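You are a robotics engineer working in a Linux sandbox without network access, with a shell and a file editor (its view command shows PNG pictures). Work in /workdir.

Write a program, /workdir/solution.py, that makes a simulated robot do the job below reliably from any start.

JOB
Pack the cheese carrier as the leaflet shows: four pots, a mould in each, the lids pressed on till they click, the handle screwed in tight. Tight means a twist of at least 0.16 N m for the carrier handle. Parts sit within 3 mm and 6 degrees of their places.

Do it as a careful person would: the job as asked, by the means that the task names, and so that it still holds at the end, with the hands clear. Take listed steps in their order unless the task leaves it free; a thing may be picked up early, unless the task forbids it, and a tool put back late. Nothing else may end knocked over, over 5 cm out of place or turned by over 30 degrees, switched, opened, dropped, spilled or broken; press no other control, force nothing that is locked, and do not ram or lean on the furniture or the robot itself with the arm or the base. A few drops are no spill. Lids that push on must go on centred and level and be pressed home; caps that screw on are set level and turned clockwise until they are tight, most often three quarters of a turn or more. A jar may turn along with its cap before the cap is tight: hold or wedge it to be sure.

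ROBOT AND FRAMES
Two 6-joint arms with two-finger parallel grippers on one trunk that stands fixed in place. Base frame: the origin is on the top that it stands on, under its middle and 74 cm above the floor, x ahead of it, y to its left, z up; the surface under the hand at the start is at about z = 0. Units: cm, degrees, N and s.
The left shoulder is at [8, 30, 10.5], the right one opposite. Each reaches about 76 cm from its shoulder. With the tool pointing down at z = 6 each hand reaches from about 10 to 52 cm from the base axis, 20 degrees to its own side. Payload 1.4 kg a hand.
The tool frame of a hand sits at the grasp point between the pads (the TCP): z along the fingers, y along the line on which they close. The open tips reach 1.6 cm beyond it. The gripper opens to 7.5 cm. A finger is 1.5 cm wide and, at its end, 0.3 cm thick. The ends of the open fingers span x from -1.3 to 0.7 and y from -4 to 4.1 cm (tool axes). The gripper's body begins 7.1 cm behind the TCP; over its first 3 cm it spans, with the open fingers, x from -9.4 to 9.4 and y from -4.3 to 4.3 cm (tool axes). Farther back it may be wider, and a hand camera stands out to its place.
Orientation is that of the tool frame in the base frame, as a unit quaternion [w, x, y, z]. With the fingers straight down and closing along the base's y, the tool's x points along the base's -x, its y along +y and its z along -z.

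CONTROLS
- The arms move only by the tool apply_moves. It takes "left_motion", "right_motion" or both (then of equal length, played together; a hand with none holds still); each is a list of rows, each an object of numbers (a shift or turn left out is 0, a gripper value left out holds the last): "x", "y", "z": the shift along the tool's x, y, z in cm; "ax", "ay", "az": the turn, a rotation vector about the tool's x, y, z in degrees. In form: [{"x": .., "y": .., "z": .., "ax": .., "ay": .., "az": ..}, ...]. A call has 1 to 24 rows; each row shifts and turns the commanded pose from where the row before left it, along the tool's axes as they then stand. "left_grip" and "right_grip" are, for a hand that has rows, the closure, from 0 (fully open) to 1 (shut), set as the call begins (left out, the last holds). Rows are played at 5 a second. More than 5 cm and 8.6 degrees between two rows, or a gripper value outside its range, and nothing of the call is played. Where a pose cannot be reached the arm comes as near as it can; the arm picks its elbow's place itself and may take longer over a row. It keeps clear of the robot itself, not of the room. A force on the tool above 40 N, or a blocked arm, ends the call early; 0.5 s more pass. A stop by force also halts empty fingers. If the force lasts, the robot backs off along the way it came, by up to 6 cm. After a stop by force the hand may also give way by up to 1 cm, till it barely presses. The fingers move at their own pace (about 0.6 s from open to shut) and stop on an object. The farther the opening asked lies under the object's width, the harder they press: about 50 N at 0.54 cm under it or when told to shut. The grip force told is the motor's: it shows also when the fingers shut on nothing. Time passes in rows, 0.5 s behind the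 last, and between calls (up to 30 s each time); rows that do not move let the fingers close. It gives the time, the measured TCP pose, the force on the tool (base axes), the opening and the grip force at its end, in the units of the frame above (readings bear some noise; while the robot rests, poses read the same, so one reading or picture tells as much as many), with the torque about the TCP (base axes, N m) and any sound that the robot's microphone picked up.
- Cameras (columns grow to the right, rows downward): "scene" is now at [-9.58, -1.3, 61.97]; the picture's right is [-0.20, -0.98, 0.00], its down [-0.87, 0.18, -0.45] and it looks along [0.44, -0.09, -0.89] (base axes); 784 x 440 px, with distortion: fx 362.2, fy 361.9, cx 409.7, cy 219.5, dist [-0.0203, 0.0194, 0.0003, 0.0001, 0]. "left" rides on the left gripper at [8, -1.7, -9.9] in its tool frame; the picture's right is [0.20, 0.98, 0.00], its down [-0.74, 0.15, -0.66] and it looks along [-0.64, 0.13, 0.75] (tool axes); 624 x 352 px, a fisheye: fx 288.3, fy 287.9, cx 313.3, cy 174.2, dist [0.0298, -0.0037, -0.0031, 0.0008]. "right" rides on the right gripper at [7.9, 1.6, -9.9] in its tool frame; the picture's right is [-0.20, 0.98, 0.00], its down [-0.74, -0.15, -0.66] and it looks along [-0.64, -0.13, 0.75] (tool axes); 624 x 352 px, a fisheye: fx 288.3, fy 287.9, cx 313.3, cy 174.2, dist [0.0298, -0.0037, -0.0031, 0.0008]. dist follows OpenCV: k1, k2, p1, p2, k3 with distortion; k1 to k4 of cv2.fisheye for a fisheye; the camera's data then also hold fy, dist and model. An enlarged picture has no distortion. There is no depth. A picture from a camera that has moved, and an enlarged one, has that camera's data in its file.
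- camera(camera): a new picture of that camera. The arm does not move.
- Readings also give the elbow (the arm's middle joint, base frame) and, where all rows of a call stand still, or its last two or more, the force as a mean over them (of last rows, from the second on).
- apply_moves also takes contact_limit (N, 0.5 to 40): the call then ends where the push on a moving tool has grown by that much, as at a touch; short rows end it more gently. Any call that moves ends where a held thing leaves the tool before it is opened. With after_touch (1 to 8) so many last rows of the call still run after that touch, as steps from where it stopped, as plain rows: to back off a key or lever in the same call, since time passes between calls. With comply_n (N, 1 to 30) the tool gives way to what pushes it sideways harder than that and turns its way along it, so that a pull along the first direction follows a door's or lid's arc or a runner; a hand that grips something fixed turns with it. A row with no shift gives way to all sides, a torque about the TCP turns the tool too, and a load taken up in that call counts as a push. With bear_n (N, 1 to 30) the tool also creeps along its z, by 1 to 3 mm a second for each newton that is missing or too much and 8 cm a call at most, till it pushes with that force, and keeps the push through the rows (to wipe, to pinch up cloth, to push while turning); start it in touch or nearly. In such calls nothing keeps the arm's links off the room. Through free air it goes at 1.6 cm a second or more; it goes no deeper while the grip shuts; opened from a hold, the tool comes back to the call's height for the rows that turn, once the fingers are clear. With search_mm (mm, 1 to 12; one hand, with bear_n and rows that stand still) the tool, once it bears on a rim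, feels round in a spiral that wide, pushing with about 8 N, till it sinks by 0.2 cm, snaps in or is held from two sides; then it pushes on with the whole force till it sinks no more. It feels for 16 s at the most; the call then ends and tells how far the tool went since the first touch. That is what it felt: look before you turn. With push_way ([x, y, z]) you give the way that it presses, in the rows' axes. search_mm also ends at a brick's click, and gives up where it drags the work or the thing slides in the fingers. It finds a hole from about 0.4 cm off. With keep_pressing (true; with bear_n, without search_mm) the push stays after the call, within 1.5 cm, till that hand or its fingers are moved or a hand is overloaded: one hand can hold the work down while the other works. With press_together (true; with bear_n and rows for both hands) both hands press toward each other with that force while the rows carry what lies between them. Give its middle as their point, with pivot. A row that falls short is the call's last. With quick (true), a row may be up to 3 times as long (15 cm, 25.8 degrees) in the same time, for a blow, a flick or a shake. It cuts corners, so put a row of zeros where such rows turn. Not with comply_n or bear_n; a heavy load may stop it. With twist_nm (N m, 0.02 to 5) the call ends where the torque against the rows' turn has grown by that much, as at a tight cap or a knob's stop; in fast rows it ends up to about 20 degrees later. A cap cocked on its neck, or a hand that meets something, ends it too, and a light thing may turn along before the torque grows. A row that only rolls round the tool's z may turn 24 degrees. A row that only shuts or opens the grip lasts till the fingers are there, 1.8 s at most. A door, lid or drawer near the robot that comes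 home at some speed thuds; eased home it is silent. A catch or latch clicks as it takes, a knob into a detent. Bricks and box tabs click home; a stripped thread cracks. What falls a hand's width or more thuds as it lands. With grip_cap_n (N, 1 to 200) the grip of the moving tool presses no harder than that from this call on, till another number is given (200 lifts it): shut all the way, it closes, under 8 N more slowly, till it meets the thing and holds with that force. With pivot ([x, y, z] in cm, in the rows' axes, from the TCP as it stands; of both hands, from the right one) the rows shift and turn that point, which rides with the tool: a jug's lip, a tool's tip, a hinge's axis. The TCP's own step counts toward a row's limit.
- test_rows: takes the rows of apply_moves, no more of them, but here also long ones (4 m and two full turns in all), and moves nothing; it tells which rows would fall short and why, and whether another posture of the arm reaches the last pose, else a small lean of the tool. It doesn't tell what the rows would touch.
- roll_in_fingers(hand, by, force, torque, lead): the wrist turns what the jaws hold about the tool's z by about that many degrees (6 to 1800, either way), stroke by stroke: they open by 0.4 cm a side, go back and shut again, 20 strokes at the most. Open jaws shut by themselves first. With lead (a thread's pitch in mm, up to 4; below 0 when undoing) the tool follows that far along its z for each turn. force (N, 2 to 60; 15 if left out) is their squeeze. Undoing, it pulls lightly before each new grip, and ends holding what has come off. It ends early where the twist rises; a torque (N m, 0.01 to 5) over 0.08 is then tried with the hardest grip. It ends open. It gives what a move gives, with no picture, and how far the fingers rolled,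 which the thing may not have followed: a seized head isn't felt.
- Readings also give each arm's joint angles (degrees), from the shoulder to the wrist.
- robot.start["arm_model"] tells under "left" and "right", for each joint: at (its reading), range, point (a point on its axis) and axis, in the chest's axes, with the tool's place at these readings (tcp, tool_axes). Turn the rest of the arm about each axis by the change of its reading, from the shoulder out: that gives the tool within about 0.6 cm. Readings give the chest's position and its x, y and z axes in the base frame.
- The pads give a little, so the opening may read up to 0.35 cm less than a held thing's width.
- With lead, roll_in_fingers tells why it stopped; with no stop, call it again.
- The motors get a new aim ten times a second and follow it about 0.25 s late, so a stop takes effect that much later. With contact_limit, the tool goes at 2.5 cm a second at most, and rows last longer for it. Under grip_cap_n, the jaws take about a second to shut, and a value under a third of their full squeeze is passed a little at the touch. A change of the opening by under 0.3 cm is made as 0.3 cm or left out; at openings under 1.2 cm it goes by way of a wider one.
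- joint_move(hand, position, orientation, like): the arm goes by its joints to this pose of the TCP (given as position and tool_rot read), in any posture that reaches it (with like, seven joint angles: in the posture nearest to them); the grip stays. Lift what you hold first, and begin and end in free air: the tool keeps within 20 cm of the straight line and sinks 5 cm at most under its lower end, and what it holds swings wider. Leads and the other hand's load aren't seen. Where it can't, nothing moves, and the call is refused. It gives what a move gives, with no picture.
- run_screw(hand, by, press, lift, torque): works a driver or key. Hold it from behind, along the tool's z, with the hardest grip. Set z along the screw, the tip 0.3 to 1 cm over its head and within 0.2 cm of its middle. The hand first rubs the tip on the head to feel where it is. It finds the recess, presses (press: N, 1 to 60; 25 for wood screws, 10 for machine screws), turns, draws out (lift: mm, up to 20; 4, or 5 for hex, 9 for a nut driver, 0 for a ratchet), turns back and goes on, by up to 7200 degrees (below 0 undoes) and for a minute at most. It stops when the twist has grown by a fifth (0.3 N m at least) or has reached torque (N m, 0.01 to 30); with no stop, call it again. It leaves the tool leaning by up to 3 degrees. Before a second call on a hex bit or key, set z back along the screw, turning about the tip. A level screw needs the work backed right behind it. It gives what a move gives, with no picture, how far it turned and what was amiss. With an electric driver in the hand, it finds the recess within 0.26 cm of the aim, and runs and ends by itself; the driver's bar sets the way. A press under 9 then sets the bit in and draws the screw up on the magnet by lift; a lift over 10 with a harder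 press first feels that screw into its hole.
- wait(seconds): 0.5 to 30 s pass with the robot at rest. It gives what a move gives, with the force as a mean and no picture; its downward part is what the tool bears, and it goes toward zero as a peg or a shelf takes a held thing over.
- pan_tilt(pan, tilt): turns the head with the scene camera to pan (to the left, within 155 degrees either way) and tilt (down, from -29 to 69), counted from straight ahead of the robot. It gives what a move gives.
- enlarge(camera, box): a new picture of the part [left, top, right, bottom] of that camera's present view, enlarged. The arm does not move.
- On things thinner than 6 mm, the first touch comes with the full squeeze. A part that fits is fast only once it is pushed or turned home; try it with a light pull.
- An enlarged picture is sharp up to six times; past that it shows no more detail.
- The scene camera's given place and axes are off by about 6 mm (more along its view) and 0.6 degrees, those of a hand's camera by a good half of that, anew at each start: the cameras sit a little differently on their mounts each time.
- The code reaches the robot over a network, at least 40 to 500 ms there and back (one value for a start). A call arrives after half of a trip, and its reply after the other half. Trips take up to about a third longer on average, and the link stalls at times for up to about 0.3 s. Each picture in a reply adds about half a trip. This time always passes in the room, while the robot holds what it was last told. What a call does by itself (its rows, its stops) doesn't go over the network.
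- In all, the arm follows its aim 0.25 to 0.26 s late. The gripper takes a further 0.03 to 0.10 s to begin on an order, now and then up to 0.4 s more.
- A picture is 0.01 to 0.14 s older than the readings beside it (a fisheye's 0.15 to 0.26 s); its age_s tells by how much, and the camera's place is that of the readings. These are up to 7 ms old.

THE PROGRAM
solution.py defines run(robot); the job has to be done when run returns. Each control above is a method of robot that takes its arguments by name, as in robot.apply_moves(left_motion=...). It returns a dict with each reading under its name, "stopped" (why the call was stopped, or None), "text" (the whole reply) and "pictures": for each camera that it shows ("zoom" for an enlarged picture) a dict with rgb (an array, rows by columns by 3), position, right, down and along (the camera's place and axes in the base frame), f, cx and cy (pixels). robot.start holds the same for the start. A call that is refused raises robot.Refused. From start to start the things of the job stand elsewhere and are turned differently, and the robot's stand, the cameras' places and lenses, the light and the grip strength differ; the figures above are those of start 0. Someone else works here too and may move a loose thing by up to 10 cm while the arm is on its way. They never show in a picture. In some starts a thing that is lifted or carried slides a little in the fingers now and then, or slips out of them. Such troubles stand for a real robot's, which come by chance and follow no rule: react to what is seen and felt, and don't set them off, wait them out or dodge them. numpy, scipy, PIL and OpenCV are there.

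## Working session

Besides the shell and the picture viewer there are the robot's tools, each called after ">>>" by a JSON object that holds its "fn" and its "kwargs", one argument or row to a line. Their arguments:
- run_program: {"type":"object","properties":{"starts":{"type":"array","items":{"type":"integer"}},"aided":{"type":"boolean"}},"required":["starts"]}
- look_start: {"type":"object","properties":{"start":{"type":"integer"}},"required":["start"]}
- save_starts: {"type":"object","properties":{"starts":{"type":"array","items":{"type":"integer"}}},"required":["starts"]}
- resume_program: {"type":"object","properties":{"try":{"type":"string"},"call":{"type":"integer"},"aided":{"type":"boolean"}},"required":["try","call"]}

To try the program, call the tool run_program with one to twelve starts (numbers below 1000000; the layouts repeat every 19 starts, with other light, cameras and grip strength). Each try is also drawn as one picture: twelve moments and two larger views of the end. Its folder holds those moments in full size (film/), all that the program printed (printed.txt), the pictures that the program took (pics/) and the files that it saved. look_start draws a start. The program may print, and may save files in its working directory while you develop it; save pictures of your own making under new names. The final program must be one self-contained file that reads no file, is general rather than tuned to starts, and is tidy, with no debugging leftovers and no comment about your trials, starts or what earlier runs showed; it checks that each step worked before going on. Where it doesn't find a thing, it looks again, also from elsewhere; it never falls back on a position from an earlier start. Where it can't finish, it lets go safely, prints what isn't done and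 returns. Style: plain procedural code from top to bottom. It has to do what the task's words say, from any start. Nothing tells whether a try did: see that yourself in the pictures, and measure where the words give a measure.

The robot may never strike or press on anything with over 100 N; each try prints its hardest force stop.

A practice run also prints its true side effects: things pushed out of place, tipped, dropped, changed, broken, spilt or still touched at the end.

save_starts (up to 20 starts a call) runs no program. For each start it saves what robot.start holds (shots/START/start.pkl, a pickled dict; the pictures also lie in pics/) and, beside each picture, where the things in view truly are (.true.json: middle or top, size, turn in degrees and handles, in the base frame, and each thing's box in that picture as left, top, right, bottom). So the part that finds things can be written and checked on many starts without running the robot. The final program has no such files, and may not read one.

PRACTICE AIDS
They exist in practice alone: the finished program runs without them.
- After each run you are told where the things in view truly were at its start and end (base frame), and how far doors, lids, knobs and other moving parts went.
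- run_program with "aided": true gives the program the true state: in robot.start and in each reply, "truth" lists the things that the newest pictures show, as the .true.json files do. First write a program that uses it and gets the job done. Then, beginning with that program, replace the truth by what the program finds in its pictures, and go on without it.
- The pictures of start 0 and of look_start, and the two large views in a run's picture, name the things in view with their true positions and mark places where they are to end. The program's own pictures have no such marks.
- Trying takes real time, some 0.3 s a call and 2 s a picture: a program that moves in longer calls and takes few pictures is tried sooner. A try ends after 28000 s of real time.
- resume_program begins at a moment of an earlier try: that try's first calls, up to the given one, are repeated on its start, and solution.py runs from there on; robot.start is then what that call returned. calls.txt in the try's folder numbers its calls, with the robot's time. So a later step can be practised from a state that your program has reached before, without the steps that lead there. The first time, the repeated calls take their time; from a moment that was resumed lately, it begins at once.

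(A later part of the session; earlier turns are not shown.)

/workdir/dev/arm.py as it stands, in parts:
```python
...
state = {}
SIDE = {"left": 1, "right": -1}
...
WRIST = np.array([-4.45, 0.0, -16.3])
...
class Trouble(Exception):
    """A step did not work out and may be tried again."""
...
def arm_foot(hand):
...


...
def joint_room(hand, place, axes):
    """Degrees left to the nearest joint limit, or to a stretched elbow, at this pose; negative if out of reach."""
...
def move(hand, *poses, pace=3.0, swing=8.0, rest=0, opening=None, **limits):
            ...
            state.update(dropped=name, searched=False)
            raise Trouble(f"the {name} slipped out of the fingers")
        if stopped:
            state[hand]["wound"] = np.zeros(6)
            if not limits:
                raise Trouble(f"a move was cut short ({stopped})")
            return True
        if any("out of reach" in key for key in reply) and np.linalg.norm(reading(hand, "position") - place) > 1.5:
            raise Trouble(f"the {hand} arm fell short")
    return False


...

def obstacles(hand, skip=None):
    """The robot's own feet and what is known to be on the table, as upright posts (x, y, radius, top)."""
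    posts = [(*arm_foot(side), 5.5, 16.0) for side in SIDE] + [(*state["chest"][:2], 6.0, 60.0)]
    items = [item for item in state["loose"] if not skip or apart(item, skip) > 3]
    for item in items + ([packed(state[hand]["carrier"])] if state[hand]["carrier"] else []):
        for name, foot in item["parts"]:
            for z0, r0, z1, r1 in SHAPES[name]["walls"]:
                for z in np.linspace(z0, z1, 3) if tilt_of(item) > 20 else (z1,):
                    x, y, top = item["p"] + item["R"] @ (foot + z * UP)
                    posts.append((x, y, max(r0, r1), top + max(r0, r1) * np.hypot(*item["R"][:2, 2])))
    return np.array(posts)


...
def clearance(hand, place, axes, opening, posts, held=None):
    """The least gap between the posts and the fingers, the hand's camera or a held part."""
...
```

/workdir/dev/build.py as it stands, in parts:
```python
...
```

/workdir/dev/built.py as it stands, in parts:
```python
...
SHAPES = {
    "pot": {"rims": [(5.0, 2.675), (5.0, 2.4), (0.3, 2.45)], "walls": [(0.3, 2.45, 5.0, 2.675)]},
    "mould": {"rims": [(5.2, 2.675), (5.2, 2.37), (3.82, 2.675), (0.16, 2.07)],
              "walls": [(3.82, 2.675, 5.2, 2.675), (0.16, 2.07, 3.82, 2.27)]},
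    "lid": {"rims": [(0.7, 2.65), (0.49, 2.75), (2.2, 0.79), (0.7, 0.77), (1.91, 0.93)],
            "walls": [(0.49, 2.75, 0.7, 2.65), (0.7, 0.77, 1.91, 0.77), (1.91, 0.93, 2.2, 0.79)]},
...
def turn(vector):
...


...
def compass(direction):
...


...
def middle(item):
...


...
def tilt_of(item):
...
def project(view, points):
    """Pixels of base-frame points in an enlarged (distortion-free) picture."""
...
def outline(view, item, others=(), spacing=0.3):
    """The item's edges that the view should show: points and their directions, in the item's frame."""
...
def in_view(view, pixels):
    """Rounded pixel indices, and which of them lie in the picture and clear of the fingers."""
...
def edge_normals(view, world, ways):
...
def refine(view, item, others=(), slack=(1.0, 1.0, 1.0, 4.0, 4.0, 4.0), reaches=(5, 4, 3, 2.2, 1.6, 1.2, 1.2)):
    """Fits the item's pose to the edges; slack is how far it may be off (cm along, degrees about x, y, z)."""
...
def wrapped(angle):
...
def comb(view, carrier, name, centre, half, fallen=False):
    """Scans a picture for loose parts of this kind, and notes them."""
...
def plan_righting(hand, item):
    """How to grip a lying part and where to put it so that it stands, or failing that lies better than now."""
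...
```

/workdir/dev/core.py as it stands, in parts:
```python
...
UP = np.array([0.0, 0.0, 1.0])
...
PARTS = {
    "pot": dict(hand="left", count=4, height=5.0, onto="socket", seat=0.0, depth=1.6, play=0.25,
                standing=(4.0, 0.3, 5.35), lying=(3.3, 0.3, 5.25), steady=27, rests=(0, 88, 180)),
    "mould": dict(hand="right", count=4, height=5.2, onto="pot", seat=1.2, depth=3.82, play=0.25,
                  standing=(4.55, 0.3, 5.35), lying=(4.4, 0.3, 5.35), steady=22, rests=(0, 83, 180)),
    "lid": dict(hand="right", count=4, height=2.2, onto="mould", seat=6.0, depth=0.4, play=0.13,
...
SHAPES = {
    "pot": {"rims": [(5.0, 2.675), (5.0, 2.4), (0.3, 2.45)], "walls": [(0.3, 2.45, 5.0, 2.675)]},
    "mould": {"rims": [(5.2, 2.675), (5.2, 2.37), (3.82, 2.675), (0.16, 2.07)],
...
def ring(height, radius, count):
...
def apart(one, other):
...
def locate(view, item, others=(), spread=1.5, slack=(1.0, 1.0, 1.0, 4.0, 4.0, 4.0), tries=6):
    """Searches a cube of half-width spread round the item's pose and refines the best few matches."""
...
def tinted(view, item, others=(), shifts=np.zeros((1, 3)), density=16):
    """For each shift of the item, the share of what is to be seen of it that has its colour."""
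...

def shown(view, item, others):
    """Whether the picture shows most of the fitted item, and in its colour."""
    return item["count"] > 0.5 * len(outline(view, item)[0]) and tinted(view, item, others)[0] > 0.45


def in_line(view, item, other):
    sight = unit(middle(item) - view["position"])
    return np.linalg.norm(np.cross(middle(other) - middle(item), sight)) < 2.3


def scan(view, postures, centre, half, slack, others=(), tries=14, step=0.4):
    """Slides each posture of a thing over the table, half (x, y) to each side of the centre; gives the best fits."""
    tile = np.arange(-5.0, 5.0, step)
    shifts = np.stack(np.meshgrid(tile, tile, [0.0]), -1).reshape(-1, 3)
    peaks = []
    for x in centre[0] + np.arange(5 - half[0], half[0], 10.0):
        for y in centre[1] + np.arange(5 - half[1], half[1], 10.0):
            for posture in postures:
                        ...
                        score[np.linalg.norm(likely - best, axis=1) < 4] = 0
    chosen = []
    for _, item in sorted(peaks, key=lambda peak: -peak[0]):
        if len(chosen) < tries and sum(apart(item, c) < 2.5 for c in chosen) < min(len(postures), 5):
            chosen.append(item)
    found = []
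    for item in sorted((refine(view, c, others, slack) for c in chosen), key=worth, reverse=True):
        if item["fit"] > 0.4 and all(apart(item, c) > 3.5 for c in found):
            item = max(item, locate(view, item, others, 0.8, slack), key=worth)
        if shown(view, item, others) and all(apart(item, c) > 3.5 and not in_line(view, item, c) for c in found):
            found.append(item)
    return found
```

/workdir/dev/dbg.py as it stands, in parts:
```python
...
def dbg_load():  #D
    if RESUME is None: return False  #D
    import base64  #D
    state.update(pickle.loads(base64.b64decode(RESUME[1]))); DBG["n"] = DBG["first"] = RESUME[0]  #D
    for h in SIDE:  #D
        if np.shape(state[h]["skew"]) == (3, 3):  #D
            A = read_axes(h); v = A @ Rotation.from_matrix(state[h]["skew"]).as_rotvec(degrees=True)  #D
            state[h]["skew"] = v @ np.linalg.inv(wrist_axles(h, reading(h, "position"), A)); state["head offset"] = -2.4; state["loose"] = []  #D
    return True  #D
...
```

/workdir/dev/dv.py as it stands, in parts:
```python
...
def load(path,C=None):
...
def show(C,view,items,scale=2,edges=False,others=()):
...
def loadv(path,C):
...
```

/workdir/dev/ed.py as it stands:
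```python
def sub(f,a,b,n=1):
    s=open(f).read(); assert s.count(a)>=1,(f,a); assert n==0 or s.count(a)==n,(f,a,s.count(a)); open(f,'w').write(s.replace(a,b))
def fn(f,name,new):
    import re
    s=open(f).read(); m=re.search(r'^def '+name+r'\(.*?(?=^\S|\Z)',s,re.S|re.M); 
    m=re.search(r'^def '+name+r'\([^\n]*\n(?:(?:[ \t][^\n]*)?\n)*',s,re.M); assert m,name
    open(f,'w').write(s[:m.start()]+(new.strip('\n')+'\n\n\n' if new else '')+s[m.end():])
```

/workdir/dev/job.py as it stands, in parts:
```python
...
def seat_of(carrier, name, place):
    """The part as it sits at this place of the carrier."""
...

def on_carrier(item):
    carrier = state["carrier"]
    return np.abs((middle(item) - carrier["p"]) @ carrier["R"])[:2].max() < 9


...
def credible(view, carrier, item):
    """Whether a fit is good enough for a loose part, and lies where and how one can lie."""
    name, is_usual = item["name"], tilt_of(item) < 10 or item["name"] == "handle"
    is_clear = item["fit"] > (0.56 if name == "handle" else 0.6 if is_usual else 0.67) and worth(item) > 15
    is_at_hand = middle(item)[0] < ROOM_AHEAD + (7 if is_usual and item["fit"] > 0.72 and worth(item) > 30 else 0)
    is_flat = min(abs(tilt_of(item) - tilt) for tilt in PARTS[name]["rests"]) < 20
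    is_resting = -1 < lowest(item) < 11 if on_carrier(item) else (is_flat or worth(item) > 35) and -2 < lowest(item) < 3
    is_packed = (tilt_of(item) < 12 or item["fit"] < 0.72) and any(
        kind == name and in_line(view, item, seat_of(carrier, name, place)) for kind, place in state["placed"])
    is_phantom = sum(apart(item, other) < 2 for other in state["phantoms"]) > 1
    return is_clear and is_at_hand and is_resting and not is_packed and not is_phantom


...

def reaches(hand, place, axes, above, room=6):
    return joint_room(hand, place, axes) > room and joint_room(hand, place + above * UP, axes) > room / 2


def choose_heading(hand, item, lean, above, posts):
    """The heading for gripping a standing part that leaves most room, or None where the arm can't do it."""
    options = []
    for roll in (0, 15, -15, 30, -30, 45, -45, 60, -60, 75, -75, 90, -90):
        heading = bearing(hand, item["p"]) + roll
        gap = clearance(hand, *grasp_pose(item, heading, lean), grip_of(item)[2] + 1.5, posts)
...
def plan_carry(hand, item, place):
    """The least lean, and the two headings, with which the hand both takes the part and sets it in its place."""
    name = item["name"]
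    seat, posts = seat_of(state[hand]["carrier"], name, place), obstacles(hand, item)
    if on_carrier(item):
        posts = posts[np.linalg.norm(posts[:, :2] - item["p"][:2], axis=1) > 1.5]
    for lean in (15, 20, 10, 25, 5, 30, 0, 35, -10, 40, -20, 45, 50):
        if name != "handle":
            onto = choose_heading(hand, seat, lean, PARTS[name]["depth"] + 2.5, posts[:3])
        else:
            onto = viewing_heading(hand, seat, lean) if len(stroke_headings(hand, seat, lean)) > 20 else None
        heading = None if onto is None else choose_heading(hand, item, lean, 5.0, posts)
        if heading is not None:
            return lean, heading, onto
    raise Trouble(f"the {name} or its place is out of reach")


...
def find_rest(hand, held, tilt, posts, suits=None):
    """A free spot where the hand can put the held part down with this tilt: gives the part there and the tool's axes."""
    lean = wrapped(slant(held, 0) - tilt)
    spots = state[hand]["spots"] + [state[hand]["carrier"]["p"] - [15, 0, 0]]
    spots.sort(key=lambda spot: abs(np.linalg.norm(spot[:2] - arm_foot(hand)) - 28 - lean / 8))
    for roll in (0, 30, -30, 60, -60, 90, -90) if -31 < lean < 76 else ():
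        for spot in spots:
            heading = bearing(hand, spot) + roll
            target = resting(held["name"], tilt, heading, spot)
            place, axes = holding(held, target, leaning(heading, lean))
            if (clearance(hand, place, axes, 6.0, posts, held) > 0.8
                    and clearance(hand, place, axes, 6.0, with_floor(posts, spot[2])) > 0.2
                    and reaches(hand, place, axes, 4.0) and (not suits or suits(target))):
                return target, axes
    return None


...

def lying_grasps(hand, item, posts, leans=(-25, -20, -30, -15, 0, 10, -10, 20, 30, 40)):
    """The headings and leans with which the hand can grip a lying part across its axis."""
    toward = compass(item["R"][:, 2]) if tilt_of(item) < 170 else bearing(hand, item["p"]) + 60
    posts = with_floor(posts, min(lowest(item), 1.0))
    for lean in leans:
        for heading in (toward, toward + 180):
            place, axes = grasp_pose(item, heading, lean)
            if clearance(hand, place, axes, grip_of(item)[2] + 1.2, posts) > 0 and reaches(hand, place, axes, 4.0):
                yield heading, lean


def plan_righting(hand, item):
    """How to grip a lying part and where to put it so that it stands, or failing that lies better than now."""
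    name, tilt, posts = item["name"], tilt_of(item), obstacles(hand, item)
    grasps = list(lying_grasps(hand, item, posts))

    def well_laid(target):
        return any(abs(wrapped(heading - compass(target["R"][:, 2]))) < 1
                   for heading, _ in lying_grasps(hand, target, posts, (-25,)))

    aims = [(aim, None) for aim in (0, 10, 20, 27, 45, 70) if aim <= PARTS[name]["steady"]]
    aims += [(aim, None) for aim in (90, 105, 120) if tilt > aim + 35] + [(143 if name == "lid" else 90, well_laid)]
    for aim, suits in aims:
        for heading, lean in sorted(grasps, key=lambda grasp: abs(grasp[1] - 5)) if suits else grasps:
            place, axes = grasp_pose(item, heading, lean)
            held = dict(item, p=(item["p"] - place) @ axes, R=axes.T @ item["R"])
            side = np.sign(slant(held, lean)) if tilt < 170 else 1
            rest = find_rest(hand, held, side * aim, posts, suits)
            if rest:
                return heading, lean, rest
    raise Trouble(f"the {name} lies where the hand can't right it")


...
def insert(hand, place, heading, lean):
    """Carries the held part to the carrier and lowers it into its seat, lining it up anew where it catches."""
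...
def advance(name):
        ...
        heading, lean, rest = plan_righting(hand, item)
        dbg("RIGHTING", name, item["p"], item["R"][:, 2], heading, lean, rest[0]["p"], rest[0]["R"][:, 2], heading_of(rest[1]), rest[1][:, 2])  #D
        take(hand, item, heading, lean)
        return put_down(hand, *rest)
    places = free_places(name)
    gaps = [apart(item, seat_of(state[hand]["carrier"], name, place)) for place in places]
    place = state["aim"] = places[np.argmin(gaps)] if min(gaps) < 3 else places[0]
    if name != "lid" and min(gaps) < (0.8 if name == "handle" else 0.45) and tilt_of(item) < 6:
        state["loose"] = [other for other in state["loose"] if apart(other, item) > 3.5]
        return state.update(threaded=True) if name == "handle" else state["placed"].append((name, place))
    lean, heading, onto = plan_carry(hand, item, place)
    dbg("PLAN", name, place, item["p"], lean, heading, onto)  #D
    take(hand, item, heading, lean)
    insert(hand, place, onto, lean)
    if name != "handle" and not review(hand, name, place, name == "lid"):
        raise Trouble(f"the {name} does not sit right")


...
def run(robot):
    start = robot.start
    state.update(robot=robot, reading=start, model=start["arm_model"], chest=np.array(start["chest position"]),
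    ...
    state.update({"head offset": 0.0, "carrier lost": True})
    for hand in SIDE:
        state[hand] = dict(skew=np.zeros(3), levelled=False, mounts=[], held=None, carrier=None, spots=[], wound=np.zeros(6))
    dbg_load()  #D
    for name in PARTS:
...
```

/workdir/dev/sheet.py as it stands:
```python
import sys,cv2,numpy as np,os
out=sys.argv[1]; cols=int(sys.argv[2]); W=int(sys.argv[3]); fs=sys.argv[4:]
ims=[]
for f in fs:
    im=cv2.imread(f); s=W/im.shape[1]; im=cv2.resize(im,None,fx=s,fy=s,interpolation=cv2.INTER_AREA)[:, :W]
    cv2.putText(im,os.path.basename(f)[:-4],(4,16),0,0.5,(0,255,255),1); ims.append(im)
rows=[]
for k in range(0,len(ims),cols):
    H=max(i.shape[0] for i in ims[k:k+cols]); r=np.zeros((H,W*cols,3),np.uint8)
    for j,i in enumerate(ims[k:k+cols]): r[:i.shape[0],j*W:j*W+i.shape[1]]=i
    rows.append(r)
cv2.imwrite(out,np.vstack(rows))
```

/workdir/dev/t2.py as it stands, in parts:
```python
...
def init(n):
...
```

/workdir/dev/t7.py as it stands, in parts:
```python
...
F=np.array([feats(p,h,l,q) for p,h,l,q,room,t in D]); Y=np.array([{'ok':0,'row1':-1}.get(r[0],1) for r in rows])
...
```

```bash
cd /workdir/dev; cp core.py core_c5.py; cp arm.py arm_c5.py; cp job.py job_c5.py; cat >> t7.py <<'E'
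print('====')
for wd in (13,14,15,16):
  for g in (1,2,2.5,3):
    rej=(F[:,0]<g)|(F[:,1]<3)|(F[:,2]<wd); print(wd,g,((Y==1)&~rej).sum(),((Y==0)&rej).sum(),end=' | ')
  print()
E
python t7.py | sed -n '/====/,$p' | cut -c1-300
```

```text
====
13 1 12 60 | 13 2 6 66 | 13 2.5 3 76 | 13 3 1 79 | 
14 1 9 65 | 14 2 5 70 | 14 2.5 3 77 | 14 3 1 80 | 
15 1 8 73 | 15 2 4 78 | 15 2.5 2 85 | 15 3 1 86 | 
16 1 7 84 | 16 2 3 89 | 16 2.5 1 96 | 16 3 1 96 | 
```

```bash
cd /workdir/runs; grep -hE "CHECK pot" 01[0-4]*/printed.txt | cut -c1-70 | head -30; grep -hE "AIM pot" 014*/printed.txt | cut -c1-150; grep -hE "CHECK mould" 01[0-4]*/printed.txt | cut -c1-70 | head -12
```

```text
    CHECK pot [-0.04 -0.09 -0.04] [-0.2   0.26]
    CHECK pot [ 0.01 -0.02  0.02] [0.01 0.21]
    CHECK pot [-0.02  0.06  0.06] [-0.18 -0.05]
    CHECK pot [-0.08 -0.01  0.03] [-0.05 -0.02]
    CHECK pot [-0.02 -0.01  0.04] [ 0.04 -0.06]
    CHECK pot [-0.07  0.01  0.07] [0.2  0.01]
    CHECK pot [0.01 0.04 0.04] [-0.07  0.05]
    CHECK pot [-0.09 -0.    0.04] [-0.08 -0.  ]
    CHECK pot [-0.01  0.    0.05] [0.21 0.49]
    CHECK pot [0.03 0.05 0.05] [0.05 0.1 ]
    CHECK pot [-0.12 -0.02  0.07] [-0.28 -0.16]
    CHECK pot [-0.02  0.07  0.08] [ 0.09 -0.17]
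    CHECK pot [-0.01  0.01 -0.01] [-0.19  0.15]
    CHECK pot [-0.08  0.11  0.03] [-0.05  0.26]
    CHECK pot [-0.04  0.13  0.05] [-0.12  0.09]
    CHECK pot [-0.04 -0.04  0.07] [ 0.01 -0.02]
    CHECK pot [-0.02  0.01  0.04] [ 0.02 -0.13]
    CHECK pot [-0.04  0.01  0.07] [-0.13 -0.13]
    CHECK pot [0.01 0.03 0.08] [0.11 0.15]
    CHECK pot [-0.12 -0.01  0.07] [-0.11 -0.05]
    AIM pot 1 lean 38 err along/side/up [ 0.06 -0.03 -0.09] true rel [0.08 0.05 3.8 ] tilt 2 2.3
    AIM pot 1 lean 41 err along/side/up [ 0.05 -0.03 -0.15] true rel [-0.06  0.03  5.1 ] tilt 0 0.1
    AIM pot 3 lean 35 err along/side/up [-0.25 -0.02 -0.05] true rel [-0.3   0.55  6.  ] tilt 0 1.1
    AIM pot 3 lean 35 err along/side/up [-0.34 -0.06 -0.02] true rel [0.24 0.07 4.4 ] tilt 1 0.5
    AIM pot 3 lean 35 err along/side/up [-0.35 -0.06 -0.08] true rel [0.33 0.03 4.6 ] tilt 0 0.5
    AIM pot 3 lean 36 err along/side/up [-0.34 -0.06  0.01] true rel [ 0.06 -0.07  5.  ] tilt 0 0.4
    AIM pot 3 lean 35 err along/side/up [-0.34 -0.   -0.02] true rel [0.55 0.03 4.3 ] tilt 1 0.8
    AIM pot 3 lean 36 err along/side/up [-0.34 -0.07 -0.1 ] true rel [ 0.42 -0.02  5.1 ] tilt 1 0.1
    AIM pot 0 lean 25 err along/side/up [-0.2  -0.07 -0.02] true rel [-0.14  0.28  6.5 ] tilt 1 1.0
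    AIM pot 0 lean 26 err along/side/up [-0.2  -0.04  0.01] true rel [0.17 0.04 4.7 ] tilt 0 0.2
    AIM pot 2 lean 14 err along/side/up [-0.13  0.04  0.07] true rel [-0.1  0.3  6.3] tilt 1 1.0
    AIM pot 2 lean 16 err along/side/up [-0.22 -0.02  0.05] true rel [ 0.29 -0.04  5.  ] tilt 1 0.7
    AIM pot 1 lean 15 err along/side/up [-0.2   0.04  0.1 ] true rel [-0.44 -0.84  6.  ] tilt 0 0.6
    AIM pot 1 lean 16 err along/side/up [-0.15  0.02 -0.03] true rel [ 0.22 -0.08  4.8 ] tilt 0 0.2
    AIM pot 0 lean 15 err along/side/up [-0.18 -0.03  0.07] true rel [0.32 0.45 6.  ] tilt 0 0.8
    AIM pot 0 lean 16 err along/side/up [-0.25 -0.06  0.07] true rel [0.23 0.03 4.9 ] tilt 0 0.3
    AIM pot 3 lean 14 err along/side/up [-0.14  0.05  0.04] true rel [-0.66 -0.51  6.  ] tilt 0 0.6
    AIM pot 3 lean 15 err along/side/up [-0.15  0.03  0.04] true rel [ 0.08 -0.08  4.7 ] tilt 0 0.4
    AIM pot 2 lean 15 err along/side/up [-0.19 -0.09  0.03] true rel [0.37 0.33 6.  ] tilt 1 0.6
    AIM pot 2 lean 15 err along/side/up [-0.1  -0.07  0.05] true rel [0.07 0.21 4.9 ] tilt 0 0.4
    CHECK mould [ 0.04 -0.1   0.07] [0.12 0.73]
    CHECK mould [-0.08 -0.17  0.19] [-1.16  0.88]
    CHECK mould [-0.02 -0.16 -0.06] [-0.53  0.46]
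    CHECK mould [ 0.09 -0.17  0.04] [0.2  0.68]
    CHECK mould [ 0.04 -0.23 -0.05] [-0.4   0.76]
    CHECK mould [ 0.04 -0.19  0.26] [-0.34  1.14]
    CHECK mould [-0.04 -0.26  0.05] [-0.49  0.22]
    CHECK mould [-0.06 -0.2   0.13] [-0.99  0.8 ]
    CHECK mould [ 0.03  0.01 -0.01] [-0.38  0.01]
    CHECK mould [-0.17  0.05  0.22] [-1.06  0.28]
    CHECK mould [-0.06 -0.17  0.14] [-0.59  0.32]
    CHECK mould [-0.13 -0.06  0.08] [0.11 0.17]
```

```bash
cd /workdir/dev; cat > t8.py <<'E'
from t2 import *
import glob
V=[]
for f in sorted(glob.glob('../runs/014_start*/v0*_seat.pkl')):
    d=pickle.load(open(f,'rb'))
    if d['items'][0]['name']!='pot': continue
    v,items,others=loadv(f,S); V.append((f,v,items,d))
def resid(v,it,others,parts=None):
    P,W=S.outline(v,it,others,0.15); w=P@it['R'].T+it['p']; px,ang=S.edge_normals(v,w,W@it['R'].T); n=np.c_[np.cos(ang),np.sin(ang)]
    seen=S.in_view(v,px)[2]; dist,k=v['tree'].query(np.c_[px,6*np.cos(2*ang),6*np.sin(2*ang)]); e=((v['edges'][k]-px)*n).sum(1)
    return P,W,w,px,n,e,seen&(dist<4)
# per-rim radial / vertical corrections
acc={}
for f,v,items,d in V:
  for it,oth,tag in ((items[0],[],'pot'),(items[1],[items[0]],'car')):
    it=S.refine(v,it,oth)
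    P,W,w,px,n,e,ok=resid(v,it,oth)
    for name,foot in it['parts']:
        L=P-foot; r=np.hypot(L[:,0],L[:,1]); rad=np.c_[L[:,:2]/np.maximum(r,1e-6)[:,None],0*r]
        dr=((S.project(v,w+0.01*rad@it['R'].T)-px)*n).sum(1)*100; dz=((S.project(v,w+0.01*it['R'][:,2])-px)*n).sum(1)*100
        for z,R in S.SHAPES[name]['rims']:
            m=(abs(L[:,2]-z)<1e-3)&(abs(r-R)<1e-3); acc.setdefault((tag,name,z,R),[]).append(np.c_[dr,dz,e,ok][m])
        for z0,r0,z1,r1 in S.SHAPES[name]['walls']:
            m=(abs(W[:,2])>.5)&(abs(r-(r0+(L[:,2]-z0)*(r1-r0)/(z1-z0)))<1e-3)&(L[:,2]>z0)&(L[:,2]<z1)
            for nm,mm in (('lo',L[:,2]<(z0+z1)/2),('hi',L[:,2]>=(z0+z1)/2)): acc.setdefault((tag,name,nm,z0),[]).append(np.c_[dr,dz,e,ok][m&mm])
for k,a in acc.items():
    a=np.vstack(a); g=a[a[:,3]>0]
    if len(g)<20: print(k,len(a),len(g)); continue
    x=np.linalg.solve(g[:,:2].T@g[:,:2]+30*np.eye(2),g[:,:2].T@g[:,2]); print(k,len(a),len(g),'dr,dz',x.round(3),'mean px',np.mean(g[:,2]*np.sign(g[:,0])).round(2),np.std(g[:,2]).round(2))
f,v,items,d=V[3]; cv2.imwrite('/tmp/a.jpg',show(S,v,items,2,True))
E
timeout 550 python t8.py
```

```text
BEGAN 06:13:52
('pot', 'pot', 5.0, 2.675) 1912 1220 dr,dz [-0.01 -0.01] mean px -0.05 0.57
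('pot', 'pot', 5.0, 2.4) 1564 1196 dr,dz [0.   0.01] mean px 0.07 0.53
('pot', 'pot', 0.3, 2.45) 870 844 dr,dz [-0.01 -0.03] mean px 0.17 0.71
('pot', 'pot', 'lo', 0.3) 507 472 dr,dz [-0.03  0.  ] mean px -0.82 1.13
('pot', 'pot', 'hi', 0.3) 509 30 dr,dz [-0.03  0.  ] mean px -0.87 1.11
('car', 'socket', 1.56, 3.19) 7209 3638 dr,dz [-0.  0.] mean px -0.04 0.36
('car', 'socket', 1.56, 2.79) 6058 3330 dr,dz [0.01 0.01] mean px 0.15 0.57
('car', 'socket', 0.0, 3.19) 3779 1844 dr,dz [-0.   -0.04] mean px 0.39 0.62
('car', 'socket', 'lo', 0.0) 403 248 dr,dz [-0.01  0.  ] mean px -0.3 0.55
('car', 'socket', 'hi', 0.0) 417 234 dr,dz [ 0. -0.] mean px 0.04 0.71
('car', 'boss', 1.56, 1.33) 850 849 dr,dz [-0.01  0.01] mean px -0.22 0.53
('car', 'boss', 0.0, 1.38) 462 317 dr,dz [ 0.   -0.01] mean px 0.21 1.07
('car', 'boss', 2.33, 0.3) 204 194 dr,dz [-0.   -0.01] mean px 0.04 0.61
('car', 'boss', 'lo', 0.0) 108 108 dr,dz [-0.01 -0.  ] mean px -0.27 0.97
('car', 'boss', 'hi', 0.0) 153 152 dr,dz [ 0.01 -0.  ] mean px 0.21 0.94
('car', 'boss', 'lo', 1.56) 64 62 dr,dz [ 0.01 -0.  ] mean px 0.27 0.96
('car', 'boss', 'hi', 1.56) 62 61 dr,dz [ 0.01 -0.  ] mean px 0.56 0.7
('car', 'pot', 5.0, 2.675) 2186 1270 dr,dz [ 0.01 -0.01] mean px 0.2 0.78
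('car', 'pot', 5.0, 2.4) 1882 1093 dr,dz [ 0.01 -0.01] mean px 0.13 0.49
('car', 'pot', 0.3, 2.45) 0 0
('car', 'pot', 'lo', 0.3) 246 196 dr,dz [ 0. -0.] mean px 0.04 1.08
('car', 'pot', 'hi', 0.3) 508 335 dr,dz [-0.02  0.  ] mean px -0.5 1.13
```

View /tmp/a.jpg

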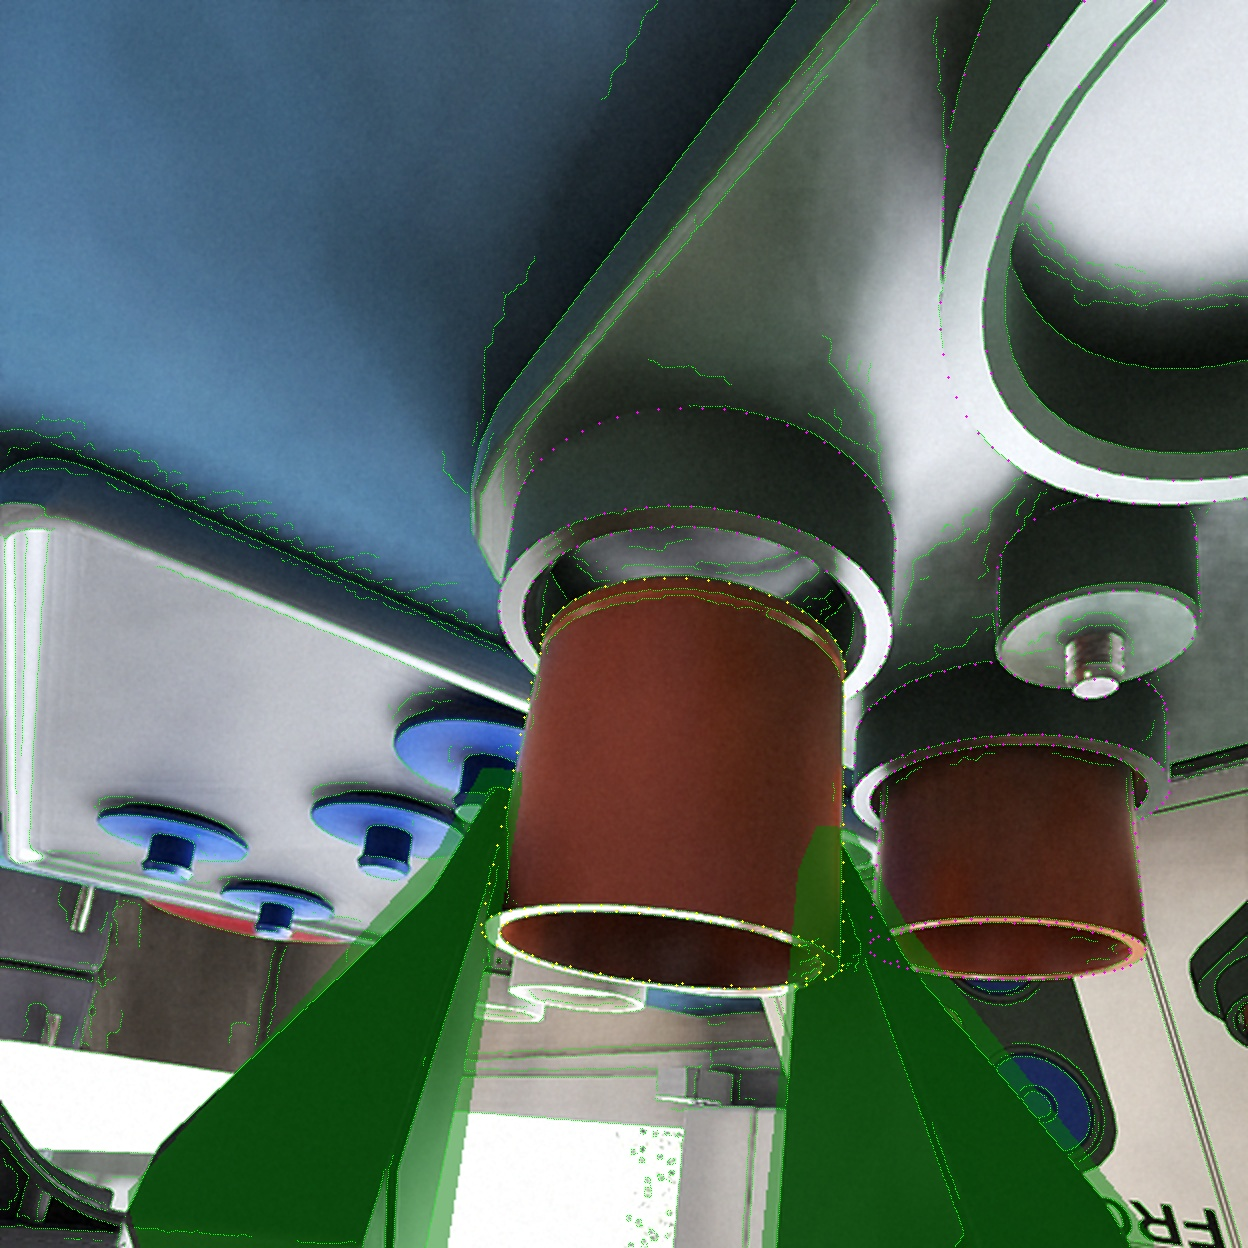

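```bash
cd /workdir/dev; cat > t9.py <<'E'
from t2 import *
import glob,re
V=[]
for run in ('014_start40','014_start52'):
  L=open(f'../runs/{run}/printed.txt').read()
  for m in re.finditer(r'v(\d+) seat[^\n]*\n[^\n]*\n\s+AIM pot \d lean \d+ err along/side/up \[([^\]]*)\]',L):
    f=f'../runs/{run}/v{int(m.group(1)):03d}_seat.pkl'; v,items,others=loadv(f,S)
    V.append((v,items,np.array(m.group(2).split(),float)))
print(len(V))
import copy
base=copy.deepcopy(S.SHAPES['pot'])
def trial(z,r,r0,rt=2.675):
    S.SHAPES['pot']={'rims':[(5.0,rt),(5.0,2.4),(z,r)],'walls':[(z,r0,5.0,rt)]}
    E=[];Fi=[]
    for v,items,err in V:
        it=S.refine(v,items[0],slack=(1,1,1,6,6,6)); it=S.refine(v,it,slack=(1,1,1,6,6,6))
        h=S.compass(S.middle(it)-v['position']); d=(S.middle(it)-S.middle(items[0]))@S.turn([0,0,h])
        E.append(err+d); Fi.append(it['fit'])
    print(z,r,r0,rt,'err',np.mean(E,0),np.std(E,0),'fit %.3f'%np.mean(Fi))
for z,r,r0 in [(.3,2.45,2.45),(.2,2.45,2.45),(.1,2.45,2.45),(.0,2.45,2.45),(.1,2.4,2.45),(.2,2.48,2.48),(.1,2.48,2.48),(.2,2.5,2.5),(.1,2.5,2.5),(.0,2.4,2.45),(0,2.35,2.45)]: trial(z,r,r0)
E
timeout 550 python t9.py
```

```text
BEGAN 06:14:12
20
0.3 2.45 2.45 2.675 err [-0.19 -0.03 -0.  ] [0.11 0.04 0.07] fit 0.926
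0.2 2.45 2.45 2.675 err [-0.1  -0.03 -0.04] [0.1  0.04 0.06] fit 0.941
0.1 2.45 2.45 2.675 err [ 0.   -0.03 -0.07] [0.04 0.04 0.05] fit 0.925
0.0 2.45 2.45 2.675 err [ 0.11 -0.04 -0.12] [0.07 0.04 0.04] fit 0.878
0.1 2.4 2.45 2.675 err [-0.07 -0.03 -0.05] [0.04 0.04 0.06] fit 0.936
0.2 2.48 2.48 2.675 err [-0.06 -0.03 -0.06] [0.05 0.04 0.05] fit 0.938
0.1 2.48 2.48 2.675 err [ 0.05 -0.03 -0.09] [0.04 0.04 0.04] fit 0.932
0.2 2.5 2.5 2.675 err [-0.02 -0.03 -0.07] [0.04 0.04 0.04] fit 0.927
0.1 2.5 2.5 2.675 err [ 0.1  -0.03 -0.11] [0.04 0.04 0.04] fit 0.929
0.0 2.4 2.45 2.675 err [ 0.06 -0.03 -0.09] [0.06 0.04 0.05] fit 0.913
0 2.35 2.45 2.675 err [-0.06 -0.03 -0.05] [0.08 0.04 0.05] fit 0.946
```

```bash
cd /workdir/dev; cat > /tmp/e.py <<'E'
import sys; sys.path.insert(0,'/workdir/dev')
from ed import *
sub('core.py','(5.0, 2.4), (0.3, 2.45)], "walls": [(0.3, 2.45, 5.0, 2.675)]}','(5.0, 2.4), (0.15, 2.47)], "walls": [(0.15, 2.47, 5.0, 2.675)]}')
fn('core.py','shown','''
def shown(view, item, others):
    """Whether the picture shows most of the fitted item, and in its colour; white proves less than other colours."""
    least = 0.8 if item["name"] == "mould" else 0.45
    return (item["count"] > 0.5 * len(outline(view, item)[0]) and tinted(view, item, others)[0] > least
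            and tinted(view, item)[0] > 0.72 * least)


def polish(view, item, others, slack):
    """Improves a rough fit, also by trying it turned a little where the slack allows that."""
    item = max(item, locate(view, item, others, 0.8, slack), key=worth)
    for angle in (24, 12) if min(slack[3:]) > 10 and tinted(view, item)[0] > 0.8 else ():
        centre, spins = middle(item), [turn(angle * item["R"] @ axle) for axle in ring(0, 1, 6)]
        turned = [dict(item, p=centre + spin @ (item["p"] - centre), R=spin @ item["R"]) for spin in spins]
        item = max([item] + [locate(view, other, others, 0.8, slack, tries=1) for other in turned], key=worth)
    return item
''')
sub('core.py','''            item = max(item, locate(view, item, others, 0.8, slack), key=worth)
        if shown''','''            item = polish(view, item, others, slack)
        if shown''')
sub('job.py','''    is_phantom = sum(''','''    is_sunk = any(np.linalg.norm((middle(item) - seat_of(carrier, kind, place)["p"])[:2]) < 2.6
                  and middle(item)[2] < top_of(carrier, kind, place) - (1.9 if (name, kind) == ("mould", "pot") else 0)
                  for kind, place in state["placed"])
    is_phantom = sum(''')
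sub('job.py','is_resting and not is_packed and not is_phantom','is_resting and not (is_packed or is_sunk or is_phantom)')
sub('job.py','''def on_carrier(item):''','''def top_of(carrier, name, place):
    return seat_of(carrier, name, place)["p"][2] + PARTS[name]["height"]


def on_carrier(item):''')
fn('job.py','reaches','''
def reaches(hand, place, axes, above, room=6):
    """Whether the arm gets to this pose and to one above it, well clear of the robot itself."""
    failed = any(np.linalg.norm((place - spot)[:2]) < 2.5 and Rotation.from_matrix(tool.T @ axes).magnitude() < 0.25
                 for spot, tool in state[hand]["out of reach"])
    return (not failed and np.linalg.norm((place + axes @ WRIST)[:2] - arm_foot(hand)) > 13.5
            and clearance(hand, place, axes, 6.0, own_body()) > 2.2
            and joint_room(hand, place, axes) > room and joint_room(hand, place + above * UP, axes) > room / 2)
''')
sub('arm.py','''            raise Trouble(f"the {hand} arm fell short")''','''            state[hand]["out of reach"].append(poses[-1])
            raise Trouble(f"the {hand} arm fell short")''')
sub('arm.py','''def obstacles(hand, skip=None):
    """The robot's own feet and what is known to be on the table, as upright posts (x, y, radius, top)."""
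    posts = [(*arm_foot(side), 5.5, 16.0) for side in SIDE] + [(*state["chest"][:2], 6.0, 60.0)]
''','''def own_body():
    """The arms' feet and the trunk, as upright posts (x, y, radius, top)."""
    return np.array([(*arm_foot(side), 5.5, 16.0) for side in SIDE] + [(*state["chest"][:2], 6.0, 60.0)])


def obstacles(hand, skip=None):
    """The robot's own body and what is known to be on the table, as upright posts."""
    posts = list(own_body())
''')
sub('job.py','PARTS[name]["depth"] + 2.5, posts[:3])','PARTS[name]["depth"] + 2.5, own_body())')
sub('job.py','''        state[hand] = dict(skew=np.zeros(3), levelled=False, mounts=[], held=None, carrier=None, spots=[], wound=np.zeros(6))
''','''        state[hand] = {"skew": np.zeros(3), "levelled": False, "mounts": [], "held": None, "carrier": None,
                       "spots": [], "wound": np.zeros(6), "out of reach": []}
''')
sub('job.py','''    spots = state[hand]["spots"] + [state[hand]["carrier"]["p"] - [15, 0, 0]]
    spots.sort(key=lambda spot: abs(np.linalg.norm(spot[:2] - arm_foot(hand)) - 28 - lean / 8))
''','''    spots = sorted(state[hand]["spots"], key=lambda spot: abs(np.linalg.norm(spot[:2] - arm_foot(hand)) - 28 - lean / 8))
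    spots.append(state[hand]["carrier"]["p"] - [15, 0, 0])
''')
sub('job.py','''    raise Trouble(f"the {name} lies where the hand can't right it")''','''    state["loose"] = [other for other in state["loose"] if apart(other, item) > 3.5]
    state["phantoms"].append(item)
    state["searched"] = False
    raise Trouble(f"the {name} lies where the hand can't right it")''')
sub('dbg.py','''    for h in SIDE:  #D
''','''    for h in SIDE:  #D
        state[h].setdefault("out of reach", [])  #D
''')
sub('t2.py',"wound=np.zeros(6))","wound=np.zeros(6),**{'out of reach':[]})")
E
python /tmp/e.py; python build.py test; timeout 560 python t5.py | cut -c1-230
```

```text
BEGAN 06:14:46
0 [33.4 -6.1] [24.8, -45.3, 2.0] 51.0 89 [0.3, 3.8] 8 :: ['l-25 r102>0', '15.0'] ['l-25 r-102>0', '15.0'] 
1 [35.1  4.4] [21.3, -37.2, 2.0] 167.0 89 [0.4, 3.6] 8 :: ['l-25 r9>89', 'l-25 r-129>0', '20.0'] ['l-25 r17>0', '20.0'] 
2 [ 34.3 -15.4] [3.5, -49.6, 1.5] -100.0 89 [-0.1, 3.0] 8 :: ['l-25 r-3>0', '15.0'] ['l-10 r-2>89', 'l-25 r-128>0', '15.0'] 
3 [33.7  4.2] [23.4, -34.3, 2.1] 87.0 89 [0.5, 3.6] 8 :: ['l-25 r116>0', '15.0'] ['l-25 r-96>0', '15.0'] 
4 [ 32.3 -16. ] [10.5, -48.3, 1.5] -115.0 89 [-0.1, 3.0] 8 :: ['l-25 r-51>0', '15.0'] ['l0 r-30>89', 'l-25 r-127>0', '15.0'] 
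5 [32.3 -1. ] [22.7, -38.2, 2.1] 100.0 89 [0.5, 3.6] 8 :: ['l-25 r137>0', '15.0'] ['l-25 r-69>0', '15.0'] 
6 [33.7  4.4] [25.0, -38.1, 2.0] -21.0 90 [0.5, 3.5] 8 :: ['l-25 r2>0', '15.0'] ['l-10 r1>89', 'l-25 r-128>0', '15.0'] 
7 [32.3  4. ] [23.7, -25.1, 2.1] -97.0 89 [0.5, 3.6] 8 :: ['l-25 r-125>0', '15.0'] ['l-25 r84>0', '15.0'] 
8 [32.3  4. ] [22.5, -37.2, 2.1] 173.0 89 [0.5, 3.6] 8 :: ['l-20 r12>89', 'l-25 r-129>0', '15.0'] ['l-25 r23>0', '15.0'] 
9 [32.3  4. ] [22.1, -34.4, 2.1] -85.0 89 [0.5, 3.6] 8 :: ['l-25 r-87>0', '15.0'] ['l-25 r125>0', '15.0'] 
10 [34.9  4.7] [23.1, -33.4, 2.0] -108.0 89 [0.3, 3.8] 8 :: ['l-25 r-112>0', '20.0'] ['l-25 r100>0', '20.0'] 
11 [32.7 -5.9] [9.8, -46.7, 1.5] -100.0 89 [-0.1, 3.0] 8 :: ['l-25 r-32>0', '15.0'] ['l-10 r-17>89', 'l-25 r-128>0', '15.0'] 
12 [32.3 -6. ] [13.6, -41.1, 1.5] -146.0 89 [-0.1, 3.0] 8 :: ['l-25 r-111>0', '15.0'] ['l-25 r110>0', '15.0'] 
13 [32.3  4. ] [18.0, -26.7, 1.9] 179.0 85 [-0.1, 3.8] 8 :: ["the handle lies where the hand can't right it"] ['l-25 r-27>0', '15.0'] 
14 [34.   4.4] [17.8, -25.4, 1.8] -122.0 85 [-0.3, 4.0] 8 :: ["the handle lies where the hand can't right it"] ['l-25 r56>0', '15.0'] 
15 [32.5  4.1] [18.2, -34.2, 1.9] 103.0 85 [-0.3, 4.0] 8 :: ['l-30 r-42>89', 'l-25 r-129>0', '15.0'] ['l-25 r-81>0', '15.0'] 
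16 [32.3  4. ] [23.3, -38.1, 2.1] -8.0 91 [0.6, 3.7] 8 :: ['l-25 r23>0', '15.0'] ['l-15 r13>89', 'l-25 r-129>0', '15.0'] 
17 [32.9  3.5] [23.8, -33.4, 2.1] -75.0 89 [0.5, 3.6] 8 :: ['l-25 r-80>0', '15.0'] ['l-25 r128>0', '15.0'] 
18 [ 32.3 -16. ] [4.6, -49.6, 1.5] -125.0 89 [-0.1, 3.0] 8 :: ['l-25 r-41>0', '15.0'] ['l0 r-24>89', 'l-25 r-128>0', '15.0'] 
```

```bash
cd /workdir/dev; cat > /tmp/e.py <<'E'
import sys; sys.path.insert(0,'/workdir/dev')
from ed import *
sub('job.py','''def lying_grasps(hand, item, posts, leans=(-25, -20, -30, -15, 0, 10, -10, 20, 30, 40)):''','''def lying_grasps(hand, item, posts, leans=(-25, -20, -30, -15, 0, 10, -10, 20, 30, 40), room=6):''')
sub('job.py','''posts) > 0 and reaches(hand, place, axes, 4.0):
                yield''','''posts) > 0 and reaches(hand, place, axes, 4.0, room):
                yield''')
sub('job.py','''    def well_laid(target):
        return any(abs(wrapped(heading - compass(target["R"][:, 2]))) < 1
                   for heading, _ in lying_grasps(hand, target, posts, (-25,)))
''','''    def well_laid(room):
        return lambda target: any(abs(wrapped(heading - compass(target["R"][:, 2]))) < 1
                                  for heading, _ in lying_grasps(hand, target, posts, (-25,), room))
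''')
sub('job.py',''' if tilt > aim + 35] + [(143 if name == "lid" else 90, well_laid)]
''',''' if tilt > aim + 35]
    aims += [(143 if name == "lid" else 90, well_laid(room)) for room in (16, 6)]
''')
E
python /tmp/e.py; python build.py test; timeout 560 python t5.py | cut -c1-230 | grep -E "89'|can"; python sheet.py /tmp/s1.jpg 2 784 ../shots/13/pics/000_scene.png ../shots/14/pics/000_scene.png
```

```text
1 [35.1  4.4] [21.3, -37.2, 2.0] 167.0 89 [0.4, 3.6] 8 :: ['l-25 r9>89', 'l-25 r-129>0', '20.0'] ['l-25 r17>0', '20.0'] 
2 [ 34.3 -15.4] [3.5, -49.6, 1.5] -100.0 89 [-0.1, 3.0] 8 :: ['l-25 r-3>0', '15.0'] ['l-10 r-2>89', 'l-25 r-128>0', '15.0'] 
4 [ 32.3 -16. ] [10.5, -48.3, 1.5] -115.0 89 [-0.1, 3.0] 8 :: ['l-25 r-51>0', '15.0'] ['l0 r-30>89', 'l-25 r-127>0', '15.0'] 
6 [33.7  4.4] [25.0, -38.1, 2.0] -21.0 90 [0.5, 3.5] 8 :: ['l-25 r2>0', '15.0'] ['l-10 r1>89', 'l-25 r-128>0', '15.0'] 
8 [32.3  4. ] [22.5, -37.2, 2.1] 173.0 89 [0.5, 3.6] 8 :: ['l-20 r12>89', 'l-25 r-129>0', '15.0'] ['l-25 r23>0', '15.0'] 
11 [32.7 -5.9] [9.8, -46.7, 1.5] -100.0 89 [-0.1, 3.0] 8 :: ['l-25 r-32>0', '15.0'] ['l-10 r-17>89', 'l-25 r-128>0', '15.0'] 
13 [32.3  4. ] [18.0, -26.7, 1.9] 179.0 85 [-0.1, 3.8] 8 :: ["the handle lies where the hand can't right it"] ['l-25 r-27>0', '15.0'] 
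14 [34.   4.4] [17.8, -25.4, 1.8] -122.0 85 [-0.3, 4.0] 8 :: ["the handle lies where the hand can't right it"] ['l-25 r56>0', '15.0'] 
15 [32.5  4.1] [18.2, -34.2, 1.9] 103.0 85 [-0.3, 4.0] 8 :: ['l-30 r-42>89', 'l-25 r-129>0', '15.0'] ['l-25 r-81>0', '15.0'] 
16 [32.3  4. ] [23.3, -38.1, 2.1] -8.0 91 [0.6, 3.7] 8 :: ['l-25 r23>0', '15.0'] ['l-15 r13>89', 'l-25 r-129>0', '15.0'] 
18 [ 32.3 -16. ] [4.6, -49.6, 1.5] -125.0 89 [-0.1, 3.0] 8 :: ['l-25 r-41>0', '15.0'] ['l0 r-24>89', 'l-25 r-128>0', '15.0'] 
```

View /tmp/s1.jpg

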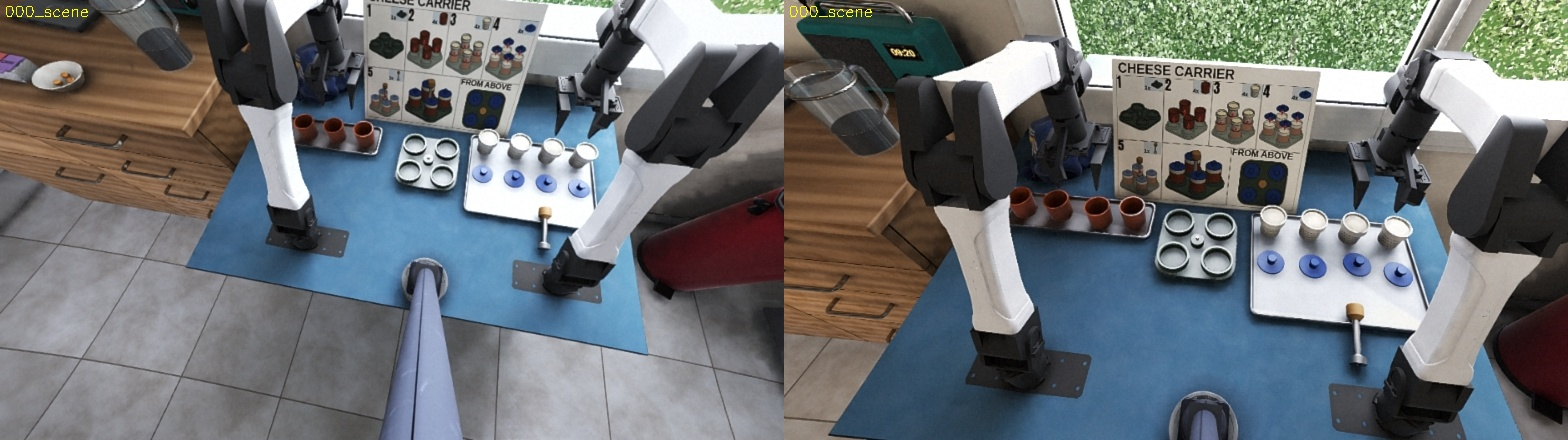

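```bash
cd /workdir/dev; cat > t10.py <<'E'
from t2 import *
init(14)
R='../runs/014_start52/'
S.dbg_show=lambda *a,**k:None
st=pickle.load(open(R+'state_131.pkl','rb'))
for f in ['v135_loose_mould','v137_loose_mould','v160_fallen_mould','v162_fallen_mould']:
    d=pickle.load(open(R+f+'.pkl','rb')); v,items,others=loadv(R+f+'.pkl',S)
    S.state['placed']=d['placed']; S.state['loose']=[]; S.state['phantoms']=[]
    car=st['right']['carrier']; t=time.time()
    for fallen in (False,True):
        r=S.comb(v,car,'mould',np.array([32,-3,0.]),(20,20),fallen)
        print(f,fallen,[(S.middle(i).round(1).tolist(),round(S.tilt_of(i)),round(i['fit'],2),i['count']) for i in r],round(time.time()-t))
        for i in r:
            if S.tilt_of(i)>35:
                S.state['right']['carrier']=S.state['carrier']=car; S.state['right']['spots']=st['right']['spots']; S.state['loose']=st['loose']
                try: h,l,(tg,ax)=S.plan_righting('right',i); print('    plan',round(h),l,S.middle(tg),S.tilt_of(tg))
                except S.Trouble as e: print('    ',e)
E
timeout 560 python t10.py
```

```text
BEGAN 06:15:49
v135_loose_mould False [] 1
v135_loose_mould True [([34.0, -5.8, 3.8], 62, 0.8, 177), ([17.6, -12.9, 3.2], 86, 0.75, 81)] 16
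    plan 88 40 [ 39.76 -19.27   3.41] 0.0
    plan -1 -25 [18.78  4.48  3.31] 0.0
v137_loose_mould False [] 1
v137_loose_mould True [] 9
v160_fallen_mould False [] 0
v160_fallen_mould True [] 17
v162_fallen_mould False [] 0
v162_fallen_mould True [] 9
```

```bash
cd /workdir/dev; sed -i 's/^S.dbg_show=.*/S.dbg_show=lambda tag,v,its:print("      ",[(S.middle(i).round(1).tolist(),round(S.tilt_of(i)),round(i["fit"],2),i["count"],round(S.tinted(v,i)[0],2)) for i in its[:4]]) if "fallen" in tag else 0/' t10.py; timeout 560 python t10.py | grep -v False | cut -c1-300
```

```text
BEGAN 06:16:52
       [([38.2, 7.4, 6.5], 3, 0.83, 156, np.float64(0.73)), ([34.0, -5.8, 3.8], 62, 0.8, 177, np.float64(1.0)), ([17.6, -12.9, 3.2], 86, 0.75, 81, np.float64(1.0)), ([47.5, 15.0, 7.2], 102, 0.71, 133, np.float64(0.96))]
v135_loose_mould True [([34.0, -5.8, 3.8], 62, 0.8, 177), ([17.6, -12.9, 3.2], 86, 0.75, 81)] 15
    plan 88 40 [ 39.76 -19.27   3.41] 0.0
    plan -1 -25 [18.78  4.48  3.31] 0.0
       [([51.2, -6.6, 3.0], 90, 0.65, 70, np.float64(1.0)), ([27.1, -7.0, 7.4], 67, 0.32, 53, np.float64(0.97)), ([30.8, -6.5, 8.6], 114, 0.34, 77, np.float64(0.82)), ([26.0, -9.0, 3.3], 88, 0.32, 93, np.float64(0.83))]
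v137_loose_mould True [] 8
       [([35.3, -5.9, 2.5], 65, 0.67, 168, np.float64(1.0)), ([44.1, 12.7, 9.4], 32, 0.7, 96, np.float64(0.92)), ([47.4, -17.4, 1.2], 137, 0.71, 95, np.float64(1.0))]
v160_fallen_mould True [] 15
       [([50.3, 11.7, 4.8], 73, 0.66, 116, np.float64(0.81)), ([41.5, -4.4, 9.9], 88, 0.64, 94, np.float64(1.0)), ([32.6, -4.1, 3.9], 67, 0.35, 72, np.float64(1.0)), ([29.4, 1.2, 7.4], 69, 0.2, 92, np.float64(0.71))]
v162_fallen_mould True [] 9
```

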